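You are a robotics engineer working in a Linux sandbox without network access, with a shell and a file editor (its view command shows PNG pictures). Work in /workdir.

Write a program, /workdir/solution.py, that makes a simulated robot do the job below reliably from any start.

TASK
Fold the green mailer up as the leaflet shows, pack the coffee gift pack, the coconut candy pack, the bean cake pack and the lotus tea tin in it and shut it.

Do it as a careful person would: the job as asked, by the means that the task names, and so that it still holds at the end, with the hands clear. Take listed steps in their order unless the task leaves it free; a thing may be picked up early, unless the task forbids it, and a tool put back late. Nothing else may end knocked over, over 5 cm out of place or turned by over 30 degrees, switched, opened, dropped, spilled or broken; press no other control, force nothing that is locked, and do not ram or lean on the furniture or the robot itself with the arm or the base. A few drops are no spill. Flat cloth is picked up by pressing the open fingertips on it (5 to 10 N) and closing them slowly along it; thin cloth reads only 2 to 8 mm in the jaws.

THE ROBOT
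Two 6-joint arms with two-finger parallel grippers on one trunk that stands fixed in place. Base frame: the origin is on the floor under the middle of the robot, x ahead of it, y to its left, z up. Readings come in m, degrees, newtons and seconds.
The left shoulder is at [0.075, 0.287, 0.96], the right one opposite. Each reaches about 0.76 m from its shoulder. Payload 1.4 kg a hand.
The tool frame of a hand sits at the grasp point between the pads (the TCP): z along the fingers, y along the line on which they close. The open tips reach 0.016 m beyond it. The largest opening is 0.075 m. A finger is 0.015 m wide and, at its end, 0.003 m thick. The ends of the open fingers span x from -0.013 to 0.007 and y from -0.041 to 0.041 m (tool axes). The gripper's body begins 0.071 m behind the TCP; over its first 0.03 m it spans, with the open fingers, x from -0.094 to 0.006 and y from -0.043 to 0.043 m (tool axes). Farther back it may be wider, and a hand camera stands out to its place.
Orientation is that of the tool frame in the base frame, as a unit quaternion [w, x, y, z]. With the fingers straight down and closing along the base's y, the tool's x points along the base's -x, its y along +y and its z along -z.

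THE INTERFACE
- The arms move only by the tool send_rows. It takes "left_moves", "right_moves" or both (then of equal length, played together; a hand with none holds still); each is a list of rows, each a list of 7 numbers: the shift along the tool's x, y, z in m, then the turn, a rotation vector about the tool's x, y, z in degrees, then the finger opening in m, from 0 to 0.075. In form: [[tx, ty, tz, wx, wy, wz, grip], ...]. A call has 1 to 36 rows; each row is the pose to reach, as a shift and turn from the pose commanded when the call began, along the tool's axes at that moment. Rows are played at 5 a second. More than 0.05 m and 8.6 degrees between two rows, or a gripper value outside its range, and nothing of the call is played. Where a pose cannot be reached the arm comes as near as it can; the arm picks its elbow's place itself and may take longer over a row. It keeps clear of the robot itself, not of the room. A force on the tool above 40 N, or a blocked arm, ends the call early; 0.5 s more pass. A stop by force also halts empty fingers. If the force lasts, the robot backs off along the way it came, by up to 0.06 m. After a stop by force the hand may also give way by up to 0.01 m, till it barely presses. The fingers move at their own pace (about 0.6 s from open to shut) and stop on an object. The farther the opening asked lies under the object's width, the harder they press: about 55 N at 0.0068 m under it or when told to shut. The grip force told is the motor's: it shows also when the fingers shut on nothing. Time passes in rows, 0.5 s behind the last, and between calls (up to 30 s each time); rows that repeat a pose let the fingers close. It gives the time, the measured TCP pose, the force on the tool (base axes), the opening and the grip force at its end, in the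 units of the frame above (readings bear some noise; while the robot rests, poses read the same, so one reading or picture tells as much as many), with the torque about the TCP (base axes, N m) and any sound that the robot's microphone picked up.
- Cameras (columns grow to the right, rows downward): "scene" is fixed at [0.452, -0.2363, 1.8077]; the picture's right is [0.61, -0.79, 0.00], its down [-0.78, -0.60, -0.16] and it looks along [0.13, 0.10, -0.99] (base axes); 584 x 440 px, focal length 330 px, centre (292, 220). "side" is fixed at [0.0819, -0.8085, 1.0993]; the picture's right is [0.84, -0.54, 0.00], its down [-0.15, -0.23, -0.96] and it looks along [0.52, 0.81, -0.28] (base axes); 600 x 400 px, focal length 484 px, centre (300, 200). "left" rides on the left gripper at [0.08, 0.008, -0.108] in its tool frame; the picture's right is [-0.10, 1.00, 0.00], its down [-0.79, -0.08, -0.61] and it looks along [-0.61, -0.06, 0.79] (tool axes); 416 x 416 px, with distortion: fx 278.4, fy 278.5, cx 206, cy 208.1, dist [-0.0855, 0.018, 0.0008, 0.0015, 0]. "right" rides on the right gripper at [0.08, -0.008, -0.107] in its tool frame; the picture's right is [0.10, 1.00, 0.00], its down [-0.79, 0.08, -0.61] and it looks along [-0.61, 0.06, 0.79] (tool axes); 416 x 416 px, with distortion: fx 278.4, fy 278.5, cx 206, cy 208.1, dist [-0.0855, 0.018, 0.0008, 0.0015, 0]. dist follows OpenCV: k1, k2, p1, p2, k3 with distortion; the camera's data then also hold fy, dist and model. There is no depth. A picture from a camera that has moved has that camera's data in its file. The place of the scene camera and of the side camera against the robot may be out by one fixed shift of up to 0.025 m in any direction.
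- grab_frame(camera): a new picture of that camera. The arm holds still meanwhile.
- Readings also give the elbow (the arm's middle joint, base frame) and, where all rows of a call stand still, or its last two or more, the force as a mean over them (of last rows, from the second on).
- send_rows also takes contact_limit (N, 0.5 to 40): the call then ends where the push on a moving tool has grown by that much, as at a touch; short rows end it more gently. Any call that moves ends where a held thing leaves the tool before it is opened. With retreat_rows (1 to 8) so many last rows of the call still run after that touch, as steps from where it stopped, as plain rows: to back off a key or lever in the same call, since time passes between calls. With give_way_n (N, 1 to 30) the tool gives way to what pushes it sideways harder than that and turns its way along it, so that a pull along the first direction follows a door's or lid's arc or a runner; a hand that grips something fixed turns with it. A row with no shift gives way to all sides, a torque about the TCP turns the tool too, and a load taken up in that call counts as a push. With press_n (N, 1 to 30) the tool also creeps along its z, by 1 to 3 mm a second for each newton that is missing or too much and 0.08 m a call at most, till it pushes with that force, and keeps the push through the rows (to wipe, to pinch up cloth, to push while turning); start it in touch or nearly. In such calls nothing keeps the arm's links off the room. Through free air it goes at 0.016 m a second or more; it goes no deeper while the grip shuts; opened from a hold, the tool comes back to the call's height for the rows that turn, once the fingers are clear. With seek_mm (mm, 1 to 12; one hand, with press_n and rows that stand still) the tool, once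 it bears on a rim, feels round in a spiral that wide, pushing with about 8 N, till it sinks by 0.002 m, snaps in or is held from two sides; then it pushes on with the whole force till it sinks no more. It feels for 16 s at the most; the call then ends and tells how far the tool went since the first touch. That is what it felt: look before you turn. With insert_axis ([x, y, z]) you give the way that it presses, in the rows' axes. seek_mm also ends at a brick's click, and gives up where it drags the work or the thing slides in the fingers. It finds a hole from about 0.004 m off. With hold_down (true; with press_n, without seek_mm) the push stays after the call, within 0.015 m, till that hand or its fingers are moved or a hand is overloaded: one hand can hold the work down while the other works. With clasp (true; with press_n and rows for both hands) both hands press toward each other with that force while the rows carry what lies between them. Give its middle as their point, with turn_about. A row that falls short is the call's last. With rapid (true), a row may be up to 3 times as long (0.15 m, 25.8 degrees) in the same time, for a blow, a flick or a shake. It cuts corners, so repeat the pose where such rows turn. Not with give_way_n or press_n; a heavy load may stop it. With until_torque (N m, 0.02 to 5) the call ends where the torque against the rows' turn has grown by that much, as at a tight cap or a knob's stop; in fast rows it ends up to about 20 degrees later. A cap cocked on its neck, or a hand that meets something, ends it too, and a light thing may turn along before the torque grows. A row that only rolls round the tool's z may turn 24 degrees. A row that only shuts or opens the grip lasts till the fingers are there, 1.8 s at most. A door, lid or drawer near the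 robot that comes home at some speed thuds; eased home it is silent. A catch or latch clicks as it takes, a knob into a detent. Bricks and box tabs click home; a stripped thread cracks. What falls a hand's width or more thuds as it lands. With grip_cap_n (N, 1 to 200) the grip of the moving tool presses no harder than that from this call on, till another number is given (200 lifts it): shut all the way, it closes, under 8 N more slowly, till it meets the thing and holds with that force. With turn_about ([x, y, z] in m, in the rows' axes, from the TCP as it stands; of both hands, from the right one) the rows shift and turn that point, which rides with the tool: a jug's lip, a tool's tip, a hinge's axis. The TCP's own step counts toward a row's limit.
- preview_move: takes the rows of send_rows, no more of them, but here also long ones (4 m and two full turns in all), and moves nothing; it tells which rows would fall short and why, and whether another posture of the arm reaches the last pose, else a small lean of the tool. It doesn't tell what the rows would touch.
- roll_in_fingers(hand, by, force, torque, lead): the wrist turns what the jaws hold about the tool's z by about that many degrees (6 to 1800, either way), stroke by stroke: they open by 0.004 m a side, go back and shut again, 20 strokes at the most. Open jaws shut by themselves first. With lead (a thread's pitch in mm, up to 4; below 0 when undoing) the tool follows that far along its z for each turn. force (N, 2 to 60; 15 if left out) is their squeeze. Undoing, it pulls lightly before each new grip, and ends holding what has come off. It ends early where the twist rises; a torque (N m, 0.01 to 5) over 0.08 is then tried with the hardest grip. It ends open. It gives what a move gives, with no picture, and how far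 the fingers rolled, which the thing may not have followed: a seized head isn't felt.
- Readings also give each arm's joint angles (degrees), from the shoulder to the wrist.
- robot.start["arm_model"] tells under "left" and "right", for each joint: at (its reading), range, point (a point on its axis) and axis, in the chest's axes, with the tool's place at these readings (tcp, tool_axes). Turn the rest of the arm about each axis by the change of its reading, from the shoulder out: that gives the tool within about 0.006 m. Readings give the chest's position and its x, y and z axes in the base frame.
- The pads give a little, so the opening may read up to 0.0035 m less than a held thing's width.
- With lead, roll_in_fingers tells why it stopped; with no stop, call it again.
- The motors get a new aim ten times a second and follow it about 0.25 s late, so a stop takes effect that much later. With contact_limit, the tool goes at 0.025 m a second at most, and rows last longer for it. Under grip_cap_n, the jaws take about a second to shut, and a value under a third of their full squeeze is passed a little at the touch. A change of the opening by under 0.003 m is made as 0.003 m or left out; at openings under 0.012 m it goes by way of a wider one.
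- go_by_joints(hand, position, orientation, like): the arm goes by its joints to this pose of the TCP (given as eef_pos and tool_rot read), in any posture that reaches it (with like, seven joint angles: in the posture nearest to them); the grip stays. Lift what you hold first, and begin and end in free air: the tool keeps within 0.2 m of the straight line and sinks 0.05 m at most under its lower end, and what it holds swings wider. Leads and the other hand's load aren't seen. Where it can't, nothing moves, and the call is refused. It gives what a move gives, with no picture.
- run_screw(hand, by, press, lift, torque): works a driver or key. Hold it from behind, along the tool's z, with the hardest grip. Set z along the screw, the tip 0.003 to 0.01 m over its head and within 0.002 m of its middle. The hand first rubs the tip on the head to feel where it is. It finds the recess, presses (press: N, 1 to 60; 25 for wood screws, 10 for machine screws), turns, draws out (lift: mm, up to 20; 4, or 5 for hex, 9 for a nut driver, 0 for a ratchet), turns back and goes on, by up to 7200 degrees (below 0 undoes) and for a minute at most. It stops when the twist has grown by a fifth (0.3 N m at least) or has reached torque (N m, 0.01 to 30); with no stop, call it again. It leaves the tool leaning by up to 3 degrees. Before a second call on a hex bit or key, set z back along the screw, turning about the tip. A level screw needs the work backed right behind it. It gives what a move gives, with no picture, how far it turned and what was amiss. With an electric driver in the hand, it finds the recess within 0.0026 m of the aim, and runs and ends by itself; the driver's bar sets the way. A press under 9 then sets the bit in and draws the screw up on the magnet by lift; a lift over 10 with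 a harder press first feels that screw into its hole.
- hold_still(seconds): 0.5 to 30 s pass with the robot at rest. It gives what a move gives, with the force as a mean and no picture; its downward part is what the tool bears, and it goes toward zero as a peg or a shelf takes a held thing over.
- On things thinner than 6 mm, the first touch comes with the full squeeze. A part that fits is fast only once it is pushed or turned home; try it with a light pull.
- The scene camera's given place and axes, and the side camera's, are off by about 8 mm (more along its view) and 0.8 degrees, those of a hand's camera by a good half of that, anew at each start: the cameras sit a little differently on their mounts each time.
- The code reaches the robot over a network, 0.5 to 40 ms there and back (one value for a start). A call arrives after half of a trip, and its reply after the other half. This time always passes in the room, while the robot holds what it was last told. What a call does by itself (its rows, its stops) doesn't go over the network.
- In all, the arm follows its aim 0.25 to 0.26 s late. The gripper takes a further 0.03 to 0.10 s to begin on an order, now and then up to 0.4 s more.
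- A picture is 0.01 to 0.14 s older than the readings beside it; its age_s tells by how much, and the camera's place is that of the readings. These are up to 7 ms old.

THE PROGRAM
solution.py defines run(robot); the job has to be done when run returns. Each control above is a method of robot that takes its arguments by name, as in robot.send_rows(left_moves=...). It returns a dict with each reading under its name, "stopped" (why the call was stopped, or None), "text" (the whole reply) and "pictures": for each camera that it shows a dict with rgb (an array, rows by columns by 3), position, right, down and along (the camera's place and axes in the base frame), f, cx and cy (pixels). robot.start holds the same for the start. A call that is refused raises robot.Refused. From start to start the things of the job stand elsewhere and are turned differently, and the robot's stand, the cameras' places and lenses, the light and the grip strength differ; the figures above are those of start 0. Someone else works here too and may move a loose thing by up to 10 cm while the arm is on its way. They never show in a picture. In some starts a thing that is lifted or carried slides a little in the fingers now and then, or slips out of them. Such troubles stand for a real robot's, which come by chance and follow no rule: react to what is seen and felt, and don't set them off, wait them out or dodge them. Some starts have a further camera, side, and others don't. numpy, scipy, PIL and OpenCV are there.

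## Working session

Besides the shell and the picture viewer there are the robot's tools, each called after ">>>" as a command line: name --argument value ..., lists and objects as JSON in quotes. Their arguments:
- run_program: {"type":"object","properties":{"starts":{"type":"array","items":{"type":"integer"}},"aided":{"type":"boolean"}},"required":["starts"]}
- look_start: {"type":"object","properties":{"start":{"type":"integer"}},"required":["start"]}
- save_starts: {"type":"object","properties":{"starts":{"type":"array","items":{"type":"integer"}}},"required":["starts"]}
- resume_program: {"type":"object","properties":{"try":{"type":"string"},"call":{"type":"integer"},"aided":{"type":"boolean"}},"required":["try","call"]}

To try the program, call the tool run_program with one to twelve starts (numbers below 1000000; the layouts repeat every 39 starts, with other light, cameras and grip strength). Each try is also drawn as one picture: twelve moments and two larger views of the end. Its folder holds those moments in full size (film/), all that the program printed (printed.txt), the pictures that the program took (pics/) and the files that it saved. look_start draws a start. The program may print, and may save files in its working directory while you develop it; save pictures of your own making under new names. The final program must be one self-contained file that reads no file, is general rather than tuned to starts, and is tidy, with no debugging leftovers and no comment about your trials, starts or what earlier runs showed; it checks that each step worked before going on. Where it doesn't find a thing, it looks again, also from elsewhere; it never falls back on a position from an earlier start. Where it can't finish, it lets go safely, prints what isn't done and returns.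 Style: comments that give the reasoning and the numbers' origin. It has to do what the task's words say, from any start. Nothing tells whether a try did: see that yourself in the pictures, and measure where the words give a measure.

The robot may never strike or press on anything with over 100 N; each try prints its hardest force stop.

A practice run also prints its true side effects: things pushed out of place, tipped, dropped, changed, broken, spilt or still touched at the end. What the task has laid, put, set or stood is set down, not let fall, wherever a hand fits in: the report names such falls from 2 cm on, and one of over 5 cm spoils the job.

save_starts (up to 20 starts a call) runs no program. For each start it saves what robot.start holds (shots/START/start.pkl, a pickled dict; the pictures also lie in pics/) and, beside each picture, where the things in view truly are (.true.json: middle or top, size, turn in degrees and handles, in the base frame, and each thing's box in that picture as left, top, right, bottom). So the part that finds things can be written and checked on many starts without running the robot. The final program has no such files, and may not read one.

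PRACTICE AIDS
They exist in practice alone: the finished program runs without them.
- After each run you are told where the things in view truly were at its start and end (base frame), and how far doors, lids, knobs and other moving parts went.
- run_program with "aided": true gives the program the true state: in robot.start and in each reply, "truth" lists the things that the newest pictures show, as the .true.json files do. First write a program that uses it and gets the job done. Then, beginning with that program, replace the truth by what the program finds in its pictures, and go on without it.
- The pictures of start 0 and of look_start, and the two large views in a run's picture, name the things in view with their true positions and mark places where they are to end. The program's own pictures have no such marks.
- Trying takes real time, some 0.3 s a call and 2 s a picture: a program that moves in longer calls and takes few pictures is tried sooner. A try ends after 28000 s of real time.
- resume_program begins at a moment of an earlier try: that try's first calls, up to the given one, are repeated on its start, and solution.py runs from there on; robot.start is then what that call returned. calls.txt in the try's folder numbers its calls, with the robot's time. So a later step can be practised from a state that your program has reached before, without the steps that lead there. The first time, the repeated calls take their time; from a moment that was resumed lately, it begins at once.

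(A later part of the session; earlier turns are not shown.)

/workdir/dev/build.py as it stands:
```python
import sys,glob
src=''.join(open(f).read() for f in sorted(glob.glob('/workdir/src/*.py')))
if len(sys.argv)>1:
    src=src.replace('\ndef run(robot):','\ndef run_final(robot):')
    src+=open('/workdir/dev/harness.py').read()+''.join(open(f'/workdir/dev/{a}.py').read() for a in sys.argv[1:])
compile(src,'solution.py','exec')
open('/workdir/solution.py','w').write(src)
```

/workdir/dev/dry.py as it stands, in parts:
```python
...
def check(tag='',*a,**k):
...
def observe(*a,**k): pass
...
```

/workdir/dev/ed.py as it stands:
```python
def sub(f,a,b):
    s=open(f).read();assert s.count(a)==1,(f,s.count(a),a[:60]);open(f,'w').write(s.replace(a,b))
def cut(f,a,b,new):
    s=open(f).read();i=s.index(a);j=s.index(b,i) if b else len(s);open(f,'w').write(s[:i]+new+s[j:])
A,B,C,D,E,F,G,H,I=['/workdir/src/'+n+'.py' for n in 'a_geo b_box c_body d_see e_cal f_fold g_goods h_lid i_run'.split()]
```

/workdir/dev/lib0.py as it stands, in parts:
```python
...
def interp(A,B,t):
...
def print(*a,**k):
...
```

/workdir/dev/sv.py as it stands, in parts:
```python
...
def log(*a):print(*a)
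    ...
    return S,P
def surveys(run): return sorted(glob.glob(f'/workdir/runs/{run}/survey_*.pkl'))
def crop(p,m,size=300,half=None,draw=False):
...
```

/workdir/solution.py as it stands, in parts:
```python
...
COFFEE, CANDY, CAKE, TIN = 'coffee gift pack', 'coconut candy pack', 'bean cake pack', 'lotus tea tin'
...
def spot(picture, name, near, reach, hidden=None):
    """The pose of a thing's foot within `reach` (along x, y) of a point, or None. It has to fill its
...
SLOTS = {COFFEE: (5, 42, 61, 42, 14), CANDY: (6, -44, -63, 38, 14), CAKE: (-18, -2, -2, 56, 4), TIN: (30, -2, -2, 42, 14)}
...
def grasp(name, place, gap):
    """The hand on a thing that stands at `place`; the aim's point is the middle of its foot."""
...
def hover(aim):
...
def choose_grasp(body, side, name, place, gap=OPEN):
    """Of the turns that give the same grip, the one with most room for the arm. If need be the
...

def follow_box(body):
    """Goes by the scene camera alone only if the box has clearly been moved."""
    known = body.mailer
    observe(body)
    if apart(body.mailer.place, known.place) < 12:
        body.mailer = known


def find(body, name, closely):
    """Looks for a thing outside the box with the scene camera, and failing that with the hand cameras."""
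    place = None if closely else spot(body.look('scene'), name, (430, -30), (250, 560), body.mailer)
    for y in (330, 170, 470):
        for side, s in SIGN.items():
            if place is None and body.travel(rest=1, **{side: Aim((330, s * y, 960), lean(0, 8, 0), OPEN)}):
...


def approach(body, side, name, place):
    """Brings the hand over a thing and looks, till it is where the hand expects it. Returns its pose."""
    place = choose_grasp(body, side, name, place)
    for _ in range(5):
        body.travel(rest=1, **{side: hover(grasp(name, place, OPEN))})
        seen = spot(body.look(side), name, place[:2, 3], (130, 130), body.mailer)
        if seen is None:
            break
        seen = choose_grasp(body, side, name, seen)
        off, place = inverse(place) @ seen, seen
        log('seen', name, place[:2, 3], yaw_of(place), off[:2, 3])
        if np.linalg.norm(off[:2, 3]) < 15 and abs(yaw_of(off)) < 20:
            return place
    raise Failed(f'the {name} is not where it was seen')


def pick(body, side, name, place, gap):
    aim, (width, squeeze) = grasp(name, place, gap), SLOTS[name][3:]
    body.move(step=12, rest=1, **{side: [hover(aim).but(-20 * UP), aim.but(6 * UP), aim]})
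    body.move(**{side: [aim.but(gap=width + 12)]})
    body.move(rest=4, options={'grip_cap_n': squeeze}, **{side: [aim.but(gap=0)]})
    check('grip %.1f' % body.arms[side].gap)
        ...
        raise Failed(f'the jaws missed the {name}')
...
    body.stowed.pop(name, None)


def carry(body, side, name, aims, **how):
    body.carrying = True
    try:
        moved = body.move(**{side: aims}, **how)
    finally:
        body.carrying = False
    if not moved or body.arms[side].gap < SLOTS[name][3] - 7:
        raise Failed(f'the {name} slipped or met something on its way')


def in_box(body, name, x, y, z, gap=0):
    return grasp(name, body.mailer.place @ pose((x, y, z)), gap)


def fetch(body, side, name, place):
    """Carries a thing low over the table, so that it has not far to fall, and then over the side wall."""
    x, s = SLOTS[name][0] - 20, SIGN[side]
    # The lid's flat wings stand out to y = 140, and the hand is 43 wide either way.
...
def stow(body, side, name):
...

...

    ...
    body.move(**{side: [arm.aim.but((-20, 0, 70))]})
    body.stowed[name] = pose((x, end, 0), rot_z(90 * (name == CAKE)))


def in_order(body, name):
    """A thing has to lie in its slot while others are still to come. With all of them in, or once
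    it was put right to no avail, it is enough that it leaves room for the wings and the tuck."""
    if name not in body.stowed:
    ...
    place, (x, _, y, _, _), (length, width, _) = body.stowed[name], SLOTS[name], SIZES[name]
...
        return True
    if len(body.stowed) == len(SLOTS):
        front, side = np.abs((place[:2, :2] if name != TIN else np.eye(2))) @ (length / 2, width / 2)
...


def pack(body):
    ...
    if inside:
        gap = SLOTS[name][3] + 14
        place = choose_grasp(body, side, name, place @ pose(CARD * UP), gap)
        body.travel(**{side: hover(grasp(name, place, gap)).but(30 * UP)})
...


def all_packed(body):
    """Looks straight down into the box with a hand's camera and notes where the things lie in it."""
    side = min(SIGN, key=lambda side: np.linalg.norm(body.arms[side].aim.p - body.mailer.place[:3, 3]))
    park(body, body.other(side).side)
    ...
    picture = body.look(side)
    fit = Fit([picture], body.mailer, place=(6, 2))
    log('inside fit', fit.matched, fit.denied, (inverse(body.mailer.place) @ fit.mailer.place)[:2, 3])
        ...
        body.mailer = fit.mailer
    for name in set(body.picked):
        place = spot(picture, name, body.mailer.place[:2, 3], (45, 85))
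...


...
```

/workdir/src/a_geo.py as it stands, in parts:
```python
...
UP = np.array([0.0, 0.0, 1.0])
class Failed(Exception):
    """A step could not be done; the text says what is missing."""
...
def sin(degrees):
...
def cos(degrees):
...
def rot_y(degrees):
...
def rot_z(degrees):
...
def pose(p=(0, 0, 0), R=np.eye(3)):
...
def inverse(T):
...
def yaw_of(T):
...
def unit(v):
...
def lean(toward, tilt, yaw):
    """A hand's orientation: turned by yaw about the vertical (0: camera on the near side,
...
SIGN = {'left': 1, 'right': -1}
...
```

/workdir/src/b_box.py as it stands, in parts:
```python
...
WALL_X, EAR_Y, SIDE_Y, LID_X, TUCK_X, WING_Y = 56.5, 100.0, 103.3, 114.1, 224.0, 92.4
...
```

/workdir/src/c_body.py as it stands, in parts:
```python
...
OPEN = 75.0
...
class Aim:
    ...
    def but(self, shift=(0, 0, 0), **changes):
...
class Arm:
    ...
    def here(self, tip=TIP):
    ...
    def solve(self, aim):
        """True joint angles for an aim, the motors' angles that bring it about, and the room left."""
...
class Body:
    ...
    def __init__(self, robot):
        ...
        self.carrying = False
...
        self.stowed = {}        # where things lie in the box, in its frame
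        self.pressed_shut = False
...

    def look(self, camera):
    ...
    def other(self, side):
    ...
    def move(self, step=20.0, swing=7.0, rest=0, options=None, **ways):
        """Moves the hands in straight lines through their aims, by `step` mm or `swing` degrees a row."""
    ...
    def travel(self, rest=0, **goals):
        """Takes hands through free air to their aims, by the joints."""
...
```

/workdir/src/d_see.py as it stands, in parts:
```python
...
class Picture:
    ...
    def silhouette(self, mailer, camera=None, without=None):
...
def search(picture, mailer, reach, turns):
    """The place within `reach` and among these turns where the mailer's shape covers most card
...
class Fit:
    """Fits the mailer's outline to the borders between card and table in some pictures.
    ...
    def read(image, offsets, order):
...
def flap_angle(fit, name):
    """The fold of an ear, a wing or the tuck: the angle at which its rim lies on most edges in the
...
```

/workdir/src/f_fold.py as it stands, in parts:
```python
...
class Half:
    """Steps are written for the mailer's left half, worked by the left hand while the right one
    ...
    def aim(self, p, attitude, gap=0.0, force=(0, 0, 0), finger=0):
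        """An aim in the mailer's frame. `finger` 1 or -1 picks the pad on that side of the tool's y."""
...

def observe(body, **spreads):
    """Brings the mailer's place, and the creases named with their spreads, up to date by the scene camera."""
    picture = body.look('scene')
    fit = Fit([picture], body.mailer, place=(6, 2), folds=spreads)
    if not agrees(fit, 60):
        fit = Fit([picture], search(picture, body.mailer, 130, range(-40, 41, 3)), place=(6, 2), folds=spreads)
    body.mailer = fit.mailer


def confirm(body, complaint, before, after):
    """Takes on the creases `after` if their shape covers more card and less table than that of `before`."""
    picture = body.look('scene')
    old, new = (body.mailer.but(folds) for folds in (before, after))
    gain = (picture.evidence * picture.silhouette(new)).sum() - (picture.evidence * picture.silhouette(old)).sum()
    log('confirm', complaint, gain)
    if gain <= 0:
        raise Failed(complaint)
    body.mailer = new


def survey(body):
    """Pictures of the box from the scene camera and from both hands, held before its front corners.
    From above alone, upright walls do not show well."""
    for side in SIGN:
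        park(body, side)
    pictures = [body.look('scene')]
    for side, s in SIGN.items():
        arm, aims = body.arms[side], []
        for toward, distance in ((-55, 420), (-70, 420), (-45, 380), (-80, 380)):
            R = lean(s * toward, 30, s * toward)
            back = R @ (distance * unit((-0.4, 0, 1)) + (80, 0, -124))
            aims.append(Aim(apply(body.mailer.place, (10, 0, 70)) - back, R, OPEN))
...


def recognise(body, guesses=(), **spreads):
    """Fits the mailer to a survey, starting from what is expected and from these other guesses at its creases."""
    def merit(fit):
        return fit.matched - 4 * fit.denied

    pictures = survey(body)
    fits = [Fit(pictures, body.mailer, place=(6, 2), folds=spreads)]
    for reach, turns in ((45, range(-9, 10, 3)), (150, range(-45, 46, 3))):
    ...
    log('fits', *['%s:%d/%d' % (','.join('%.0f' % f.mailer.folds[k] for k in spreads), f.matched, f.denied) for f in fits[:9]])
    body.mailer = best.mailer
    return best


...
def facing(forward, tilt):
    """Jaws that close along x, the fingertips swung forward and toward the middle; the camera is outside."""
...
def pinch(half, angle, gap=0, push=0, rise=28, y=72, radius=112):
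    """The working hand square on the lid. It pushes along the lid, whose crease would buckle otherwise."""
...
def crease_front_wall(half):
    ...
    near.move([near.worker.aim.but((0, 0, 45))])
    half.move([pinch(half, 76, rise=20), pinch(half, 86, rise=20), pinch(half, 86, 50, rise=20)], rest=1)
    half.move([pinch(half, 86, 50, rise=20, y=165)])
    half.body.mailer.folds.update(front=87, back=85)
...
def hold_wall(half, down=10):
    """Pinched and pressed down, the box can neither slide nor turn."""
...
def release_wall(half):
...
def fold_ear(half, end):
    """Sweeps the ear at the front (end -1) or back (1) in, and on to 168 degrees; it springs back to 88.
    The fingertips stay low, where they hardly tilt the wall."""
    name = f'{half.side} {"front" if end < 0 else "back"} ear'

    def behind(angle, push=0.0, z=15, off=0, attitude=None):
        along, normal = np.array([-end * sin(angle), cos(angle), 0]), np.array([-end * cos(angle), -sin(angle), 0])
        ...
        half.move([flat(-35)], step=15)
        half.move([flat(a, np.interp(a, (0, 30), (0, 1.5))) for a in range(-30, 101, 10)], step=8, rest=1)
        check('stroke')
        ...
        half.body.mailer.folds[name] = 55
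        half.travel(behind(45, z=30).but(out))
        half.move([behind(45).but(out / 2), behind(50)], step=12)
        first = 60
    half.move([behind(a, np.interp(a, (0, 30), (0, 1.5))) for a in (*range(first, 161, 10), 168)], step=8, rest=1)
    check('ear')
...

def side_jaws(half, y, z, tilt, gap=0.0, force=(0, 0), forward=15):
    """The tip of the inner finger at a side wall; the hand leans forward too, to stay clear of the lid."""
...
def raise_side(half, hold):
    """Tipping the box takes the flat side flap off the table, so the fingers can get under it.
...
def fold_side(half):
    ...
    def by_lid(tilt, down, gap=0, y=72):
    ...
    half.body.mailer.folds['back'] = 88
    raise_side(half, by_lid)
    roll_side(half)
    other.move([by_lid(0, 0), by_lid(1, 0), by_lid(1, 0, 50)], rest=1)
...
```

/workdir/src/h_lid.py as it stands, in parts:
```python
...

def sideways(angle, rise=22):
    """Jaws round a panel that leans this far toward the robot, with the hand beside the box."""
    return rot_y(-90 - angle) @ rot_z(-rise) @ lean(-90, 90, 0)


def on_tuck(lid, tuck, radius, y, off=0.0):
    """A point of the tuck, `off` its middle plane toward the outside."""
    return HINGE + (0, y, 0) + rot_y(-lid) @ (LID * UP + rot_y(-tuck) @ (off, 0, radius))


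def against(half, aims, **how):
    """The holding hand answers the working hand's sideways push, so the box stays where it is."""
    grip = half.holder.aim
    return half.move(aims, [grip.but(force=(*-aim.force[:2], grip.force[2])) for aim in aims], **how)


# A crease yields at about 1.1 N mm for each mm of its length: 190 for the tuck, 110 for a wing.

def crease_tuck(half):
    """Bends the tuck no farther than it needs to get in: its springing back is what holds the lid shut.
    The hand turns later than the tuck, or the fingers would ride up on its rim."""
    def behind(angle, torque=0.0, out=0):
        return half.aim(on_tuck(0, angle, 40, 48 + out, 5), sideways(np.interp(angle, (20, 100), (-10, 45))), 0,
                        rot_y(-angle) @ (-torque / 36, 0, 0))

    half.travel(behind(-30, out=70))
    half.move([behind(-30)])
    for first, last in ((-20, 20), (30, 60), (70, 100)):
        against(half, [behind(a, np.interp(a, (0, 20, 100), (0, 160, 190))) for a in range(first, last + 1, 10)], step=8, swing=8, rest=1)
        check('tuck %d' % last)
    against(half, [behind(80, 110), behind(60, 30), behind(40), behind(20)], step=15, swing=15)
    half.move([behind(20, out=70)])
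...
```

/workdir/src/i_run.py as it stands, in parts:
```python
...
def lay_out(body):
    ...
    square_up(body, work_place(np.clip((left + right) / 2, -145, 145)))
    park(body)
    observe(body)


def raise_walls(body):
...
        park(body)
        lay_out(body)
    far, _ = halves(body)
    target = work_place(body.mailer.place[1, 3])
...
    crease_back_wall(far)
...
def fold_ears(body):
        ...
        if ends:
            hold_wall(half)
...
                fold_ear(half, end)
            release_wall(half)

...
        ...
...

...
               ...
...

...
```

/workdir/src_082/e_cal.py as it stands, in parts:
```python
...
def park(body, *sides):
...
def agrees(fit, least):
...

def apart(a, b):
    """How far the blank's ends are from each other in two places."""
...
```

View /workdir/t.png

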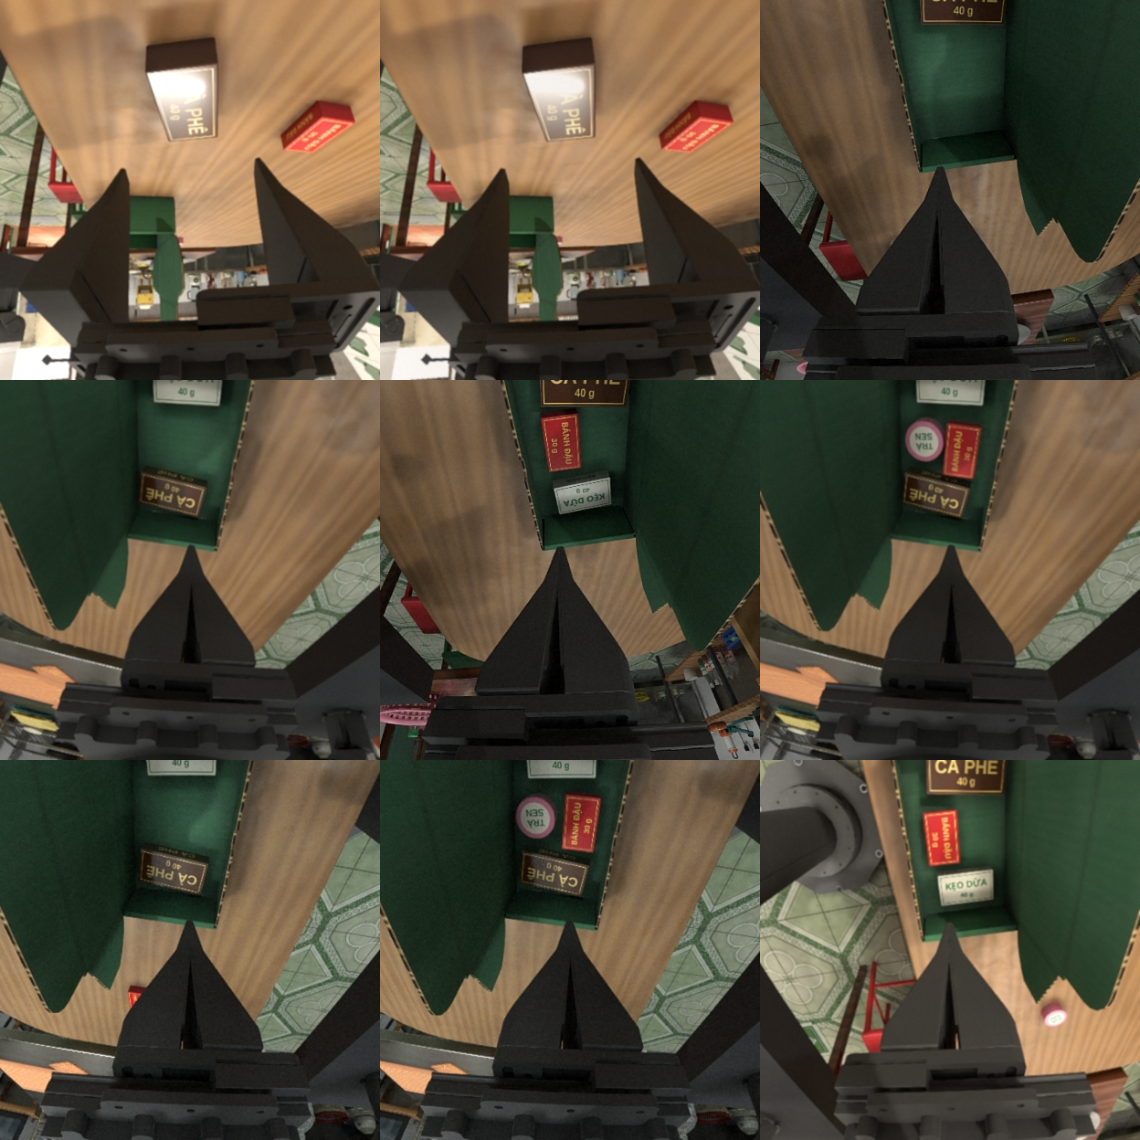

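```bash
cd /workdir && python3 - <<'X'
exec(open('/workdir/dev/ed.py').read())
cut(F,'def observe(body','def survey','''def observe(body, **spreads):
    """Brings the mailer's place, and the creases named with their spreads, up to date by the scene
    camera. False if the picture shows it nowhere as expected."""
    picture = body.look('scene')
    fit = Fit([picture], body.mailer, place=(6, 2), folds=spreads)
    if not agrees(fit, 60):
        again = Fit([picture], search(picture, body.mailer, 130, range(-40, 41, 3)), place=(6, 2), folds=spreads)
        fit = max(fit, again, key=merit)
    log('observe', fit.matched, fit.denied, '%.0f' % apart(fit.mailer.place, body.mailer.place))
    if merit(fit) > 15:
        body.mailer = fit.mailer
    return merit(fit) > 15


def confirm(body, complaint, before, after):
    """Takes on the creases `after`, unless card still shows where only those `before` would have it."""
    picture = body.look('scene')
    old, new = (picture.silhouette(body.mailer.but(folds)) for folds in (before, after))
    vacated = picture.evidence[old > cv2.dilate(new, np.ones((7, 7)))]
    log('confirm', complaint, (vacated > 0).sum(), (vacated < 0).sum(), vacated.size)
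    if (vacated > 0).sum() > 60 + 2 * (vacated < 0).sum():
        raise Failed(complaint)
    body.mailer = body.mailer.but(after)


''')
sub(F,'''    def merit(fit):
        return fit.matched - 4 * fit.denied

''','')
sub(F,'''    body.mailer = best.mailer
    return best
''','''    if best.matched < 150 + 1.5 * best.denied:
        raise Failed('the mailer is nowhere to be seen in a shape that can be worked on')
    body.mailer = best.mailer
    return best
''')
sub(E,'def apart(a, b):','''def merit(fit):
    return fit.matched - 4 * fit.denied


def apart(a, b):''')
# back wall set again, ears
sub(F,'''    half.move([pinch(half, 76, rise=20), pinch(half, 86, rise=20), pinch(half, 86, 50, rise=20)], rest=1)
''','''    # Tipping the box has bent the back wall back by some degrees; going to 108 undoes that.
    half.move([pinch(half, a, rise=rise).but(force=-down * UP) for a, rise, down in
               ((76, 20, 5), (90, 24, 6), (100, 28, 6), (108, 28, 6))], step=12, rest=1)
    check('reset')
    half.move([pinch(half, 97).but(force=-2 * UP), pinch(half, 87, rise=20), pinch(half, 87, 50, rise=20)], rest=1)
''')
sub(F,"half.move([pinch(half, 86, 50, rise=20, y=165)])","half.move([pinch(half, 87, 50, rise=20, y=165)])")
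sub(F,'''    The fingertips stay low, where they hardly tilt the wall."""''','''    The fingertips stay low, where they hardly tilt the wall; at the back less so, since a wall that
    leans lifts its ear."""''')
sub(F,'''    def behind(angle, push=0.0, z=15, off=0, attitude=None):''','''    def behind(angle, push=0.0, z=15 if end < 0 else 22, off=0, attitude=None):''')
sub(F,"for a in range(-30, 101, 10)], step=8, rest=1)","for a in (*range(-30, 101, 10), 105)], step=8, rest=1)")
sub(F,'''        half.travel(behind(45, z=30).but(out))
        half.move([behind(45).but(out / 2), behind(50)], step=12)
        first = 60
''','''        half.travel(behind(38, z=32).but(out))
        half.move([behind(38).but(out / 2), behind(42)], step=12)
        first = 50
''')
# wing smoothing
sub(F,'def side_jaws(','''def sideways(angle, rise=22):
    """Jaws round a panel that leans this far toward the robot, with the hand beside the box."""
    return rot_y(-90 - angle) @ rot_z(-rise) @ lean(-90, 90, 0)


def against(half, aims, **how):
    """The holding hand answers the working hand's sideways push, so the box stays where it is."""
    grip = half.holder.aim
    return half.move(aims, [grip.but(force=(*-aim.force[:2], grip.force[2])) for aim in aims], **how)


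def flatten_wing(half):
    """Bends a wing back that stands forward, where the side flap and the goods would catch on it."""
    def before(angle, push=0.0, out=0):
        along, normal = np.array([-sin(angle), cos(angle), 0]), np.array([cos(angle), sin(angle), 0])
        return half.aim((WALL_X, WING_Y + out, 108) + 37 * along - 5 * normal, sideways(0), 0, push * normal)

    folds, grip = half.body.mailer.folds, half.holder.aim
    bent = round(folds[half.side + ' wing'])
    if bent > 3:
        last = -20 - bent // 2
        half.travel(before(bent + 25).but(-45 * before(0).R[:, 2]))
        half.move([before(bent + 25)], step=15)
        against(half, [before(a, np.interp(a, (bent - 15, bent), (2.4, 0))) for a in (*range(bent + 10, last, -10), last)],
                step=6, rest=1)
        check('wing back')
        half.move([before(-5), before(15), before(15, out=45)], [grip], step=12)
        folds[half.side + ' wing'] = 0


def side_jaws(''')
cut(H,'def sideways(','def on_tuck','')
cut(H,'def against(','# A crease yields','')
sub(F,"        hold_wall(half)\n        raise_side","        hold_wall(half)\n        flatten_wing(half)\n        raise_side")
sub(F,"    raise_side(half, by_lid)\n","    other.move([by_lid(1, 5)])\n    flatten_wing(half)\n    raise_side(half, by_lid)\n")
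sub(F,"    other.move([by_lid(1, 5)])\n    flatten_wing(half)\n","    if half.body.mailer.folds[half.side + ' wing'] > 3:\n        other.move([by_lid(0, 8)])\n        flatten_wing(half)\n")
sub(I,'''    return all(body.mailer.folds[name] >= 65 for name in EARS.values())''','''    see_wings(body, fit)
    return all(body.mailer.folds[name] >= 65 for name in EARS.values())''')
sub(I,'''def ears_in(body):''','''def see_wings(body, fit):
    body.mailer.folds.update({side + ' wing': flap_angle(fit, side + ' wing')[0] for side in SIGN})


def ears_in(body):''')
sub(I,"    recognise(body, guesses, lid=3, **{'left wing': 8, 'right wing': 8})\n","    see_wings(body, recognise(body, guesses, lid=3))\n")
# packing
cut(G,'def follow_box','def find(body','''def follow_box(body):
    """Goes by the scene camera alone only if the box has clearly been moved. False if it is not seen."""
    known = body.mailer
    seen = observe(body)
    if apart(body.mailer.place, known.place) < 12:
        body.mailer = known
    return seen


''')
cut(G,'def approach','def pick(','''def approach(body, side, name, place):
    """Brings the hand over a thing and looks, till it is where the hand expects it. Returns its pose."""
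    place = choose_grasp(body, side, name, place)
    for _ in range(5):
        above, seen = hover(grasp(name, place, OPEN)), None
        # Glare can blot out a pack's print; from higher up and more upright it lies elsewhere.
        for rise, upright in ((0, 0), (60, 20), (110, 38)):
            view = above.but(rise * UP, R=above.R @ rot_y(upright))
            if seen is None and body.arms[side].solve(view)[2] > 0 and body.travel(rest=1, **{side: view}):
                seen = spot(body.look(side), name, place[:2, 3], (130, 130), body.mailer)
        if seen is None:
            break
        seen = choose_grasp(body, side, name, seen)
        off, place = inverse(place) @ seen, seen
        log('seen', name, place[:2, 3], yaw_of(place), off[:2, 3])
        if np.linalg.norm(off[:2, 3]) < 15 and abs(yaw_of(off)) < 20:
            return place
    raise Failed(f'the {name} is not where it was seen')


''')
sub(G,"    body.move(step=12, rest=1, **{side: [hover(aim).but(-20 * UP), aim.but(6 * UP), aim]})","    body.move(step=12, rest=1, **{side: [hover(aim).but(-20 * UP), aim.but(6 * UP), aim]})")
sub(G,"    body.stowed.pop(name, None)\n","    body.stowed.pop(name, None)\n    body.set_down.discard(name)\n    body.trail = [aim.but(gap=0)]\n")
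cut(G,'def carry','def in_box','''def carry(body, side, name, aims, **how):
    """Moves a held thing. If it meets something, it is taken back the way it came."""
    arm, body.carrying = body.arms[side], True
    try:
        moved = body.move(**{side: aims}, **how)
    finally:
        body.carrying = False
    if 'left the tool' in (body.reply['stopped'] or '') or arm.gap < SLOTS[name][3] - 7:
        raise Failed(f'the {name} slipped out of the fingers')
    body.trail += aims[:-1]
    if not moved or np.linalg.norm(arm.here(aims[-1].tip).p - aims[-1].p) > 14:
        body.move(step=14, **{side: body.trail[::-1]})
        raise Failed(f'the {name} met something on its way')
    body.trail.append(aims[-1])


''')
sub(G,"    body.stowed[name] = pose((x, end, 0), rot_z(90 * (name == CAKE)))\n","    body.stowed[name] = pose((x, end, 0), rot_z(90 * (name == CAKE)))\n    body.set_down.add(name)\n")
sub(G,'''    """A thing has to lie in its slot while others are still to come. With all of them in, or once
    it was put right to no avail, it is enough that it leaves room for the wings and the tuck."""''','''    """A thing has to be set down, and to lie in its slot while others are still to come. With all
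    of them in, it is enough that it leaves room for the wings and the tuck."""''')
sub(G,'''    if body.picked.count(name) > 2:
        return True
''','''    if body.redone.count(name) >= 2:    # more handling would hardly better it
        return True
    if name not in body.set_down:
        return False
''')
sub(G,'''    park(body)
    follow_box(body)
    inside = name in body.stowed
''','''    for side in SIGN:
        if body.mailer.folds[side + ' wing'] > 22:
            hold_wall(Half(body, side))
            flatten_wing(Half(body, side))
            release_wall(Half(body, side))
    park(body)
    inside = name in body.stowed
''')
sub(G,"        gap = SLOTS[name][3] + 14\n","        body.redone.append(name)\n        gap = SLOTS[name][3] + 14\n")
sub(G,"    body.picked.append(name)\n","    body.picked.add(name)\n")
cut(G,"    side = min(SIGN, key=lambda side: np.linalg.norm(body.arms[side].aim.p","    fit = Fit([picture], body.mailer, place=(6, 2))",'''    park(body)
    if not follow_box(body):
        recognise(body, lid=4)
    views = []
    for side, tilt in itertools.product(SIGN, (-5, 5, 15)):
        R = facing(5, tilt)
        views.append((side, Half(body, side).aim((-5, 0, 20) - R @ (330 * unit((-0.36, 0, 1)) + (80, 0, -124)), R, OPEN)))
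    side, view = max(views, key=lambda view: min(10, body.arms[view[0]].solve(view[1])[2]))
    body.travel(rest=1, **{side: view})
    picture = body.look(side)
''')
sub(G,"set(body.picked)","body.picked")
sub(C,"        self.picked = []        # a thing's name for each time it was picked up\n","        self.picked, self.set_down = set(), set()\n        self.redone = []        # a thing's name for each time it was taken up again in the box\n        self.trail = []         # the way that the thing in hand has come\n")
X
python3 - <<'E'
exec(open('/workdir/dev/sv.py').read())
R=lean(0,33,0);print((R@rot_y(20))[:,2],R[:,2])
E
cat dev/BOX; sed -n '40,70p' dev/dry.py
```

```text
[ 0.2  0.  -1. ] [ 0.5  0.  -0.8]
{'front':90,'back':90,'left outer':90,'left top':90,'left inner':90,'right outer':90,'right top':90,'right inner':90,'left front ear':90,'left back ear':90,'right front ear':90,'right back ear':90}
Body.move=_move
def _travel(self,rest=0,**goals):
    for side,aim in goals.items():
        try: self.route(side,self.arms[side].solve(aim)[0],aim.gap)
        except Failed: cur.append(('ROUTE',-99))
    return self.follow({s:([a],[a]) for s,a in goals.items()},0,{})
Body.travel=_travel
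if __name__=='__main__':
  X0=int(os.environ.get('X',400));folds=eval(sys.argv[2]) if len(sys.argv)>2 else {}
  for y in eval(sys.argv[3]) if len(sys.argv)>3 else (-135,-25,20):
    for x,yaw in((X0-8,3),(X0+8,-3)):
        HERE=(x,y);seen=[];b=mkbody(y,x,dict(folds),yaw);SIDE='left';H=Half(b,'left');park(b);cur.clear()
        exec(sys.argv[1]);check('end')
  for k,o in REC.items():
    bad=[(n,v) for n,v in o.items() if v[0]<{'room':8,'deck':12,'able':3,'arm':30,'darm':30}.get(n[-4:],0)]
    if bad: print(k,*['%s %.0f@%d,%d'%(n,v[0],*v[1]) for n,v in bad])
```

```bash
cd /workdir && python3 dev/go.py && wc -l src/*.py && python3 -m py_compile solution.py && echo ok
```

```text
   174 src/a_geo.py
    72 src/b_box.py
   297 src/c_body.py
   208 src/d_see.py
   139 src/e_cal.py
   552 src/f_fold.py
   339 src/g_goods.py
   210 src/h_lid.py
   125 src/i_run.py
  2116 total
ok
```

```bash
cd /workdir && cat src/i_run.py
```

```text
# ---------------------------------------------------------------- the job

def halves(body):
    """The half of the hand that is farther from the mailer, and that of the nearer one."""
    return [Half(body, side) for side in sorted(SIGN, key=lambda side: SIGN[side] * body.mailer.place[1, 3])]


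def work_place(y):
    """Nearer than this the hands meet the deck, and farther out the far one cannot reach."""
    return on_table(398 - abs(y) / 11, y, 0)


def lay_out(body):
    """Slides the blank square, midway between the goods on its left and on its right."""
    picture, y = body.look('scene'), body.mailer.place[1, 3]
    places = {name: spot(picture, name, (430, -30), (250, 560), body.mailer) for name in SIZES}
    ends = [place[1, 3] + s * SIZES[name][0] / 2 for name, place in places.items() if place is not None for s in (-1, 1)]
    left = min([end for end in ends if end > y], default=y + 290)
    right = max([end for end in ends if end < y], default=y - 290)
    log('goods', {k[:4]: None if v is None else v[:2, 3] for k, v in places.items()}, left, right)
    square_up(body, work_place(np.clip((left + right) / 2, -145, 145)))
    park(body)
    observe(body)


def raise_walls(body):
    if body.mailer.folds['back'] < 15:
        park(body)
        lay_out(body)
    far, _ = halves(body)
    target = work_place(body.mailer.place[1, 3])
    raise_lid(far)
    crease_back_wall(far)
    lift_front_wall(far, target)
    crease_front_wall(far)


def walls_stand(body):
    guesses = [{'floor': 0, 'lid': 0, 'front': front, 'back': back}
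               for front, back in ((0, 0), (0, 30), (0, 58), (0, 85), (45, 85), (87, 85))]
    recognise(body, guesses, front=6, back=6, lid=5)
    return body.mailer.folds['front'] > 72 and body.mailer.folds['back'] > 68


EARS = {(side, end): f'{side} {name} ear' for side in SIGN for end, name in ((1, 'back'), (-1, 'front'))}


def fold_ears(body):
    for half in halves(body)[::-1]:
        ends = [end for end in (1, -1) if body.mailer.folds[EARS[half.side, end]] < 65]
        if ends:
            hold_wall(half)
            for end in ends:
                fold_ear(half, end)
            release_wall(half)


def see_wings(body, fit):
    body.mailer.folds.update({side + ' wing': flap_angle(fit, side + ' wing')[0] for side in SIGN})


def ears_in(body):
    """A flat front ear shows poorly, so an ear that is not clear (under 0.42) is swept once more."""
    fit = recognise(body, front=5, back=5, lid=4)
    for name in EARS.values():
        angle, clarity = flap_angle(fit, name)
        log('  ', name, angle, '%.2f' % clarity)
        body.mailer.folds[name] = angle if clarity > 0.42 or body.round else 0
    see_wings(body, fit)
    return all(body.mailer.folds[name] >= 65 for name in EARS.values())


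def close_sides(body):
    for half in halves(body)[::-1]:
        if half.side not in body.locked:
            fold_side(half)


def sides_locked(body):
    guesses = [{'floor': 0, f'{side} outer': outer, f'{side} top': top, f'{side} inner': inner}
               for side in SIGN if side not in body.locked for outer, top, inner in ((0, 0, 0), (40, 0, 0), (45, 50, 60))]
    see_wings(body, recognise(body, guesses, lid=3))
    return len(body.locked) == 2


# The leaflet's steps: a round of work, the look that tells whether the step is done, and the most rounds.
STEPS = {'front and back wall up': (raise_walls, walls_stand, 4),
         'ears in': (fold_ears, ears_in, 4),
         'side walls locked': (close_sides, sides_locked, 4),
         'the four things packed': (pack, all_packed, 16),
         'wings and tuck folded': (crease_lid, lid_creased, 6),
         'lid shut': (shut_lid, lid_shut, 5)}


def achieve(body, work, done, rounds):
    """Works at a step till it is seen to be done. Each round starts from what the last look showed."""
    body.setbacks = 0
    for body.round in range(rounds):
        try:
            work(body)
        except Failed as setback:
            print(f'Setback: {setback}.')
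            log('SETBACK', setback)
            body.setbacks += 1
            withdraw(body)
        if done(body):
            return
    raise Failed('the step does not work out')


def run(robot):
    body, left = Body(robot), list(STEPS)
    try:
        calibrate(body)
        for step in STEPS.values():
            achieve(body, *step)
            left.pop(0)
        park(body)
        print('The mailer is folded, packed and shut.')
    except Failed as failure:
        with contextlib.suppress(Failed):
            withdraw(body)
        print(f'Stopped: {failure}. Not done: {", ".join(left) or "hands parked"}.')
```

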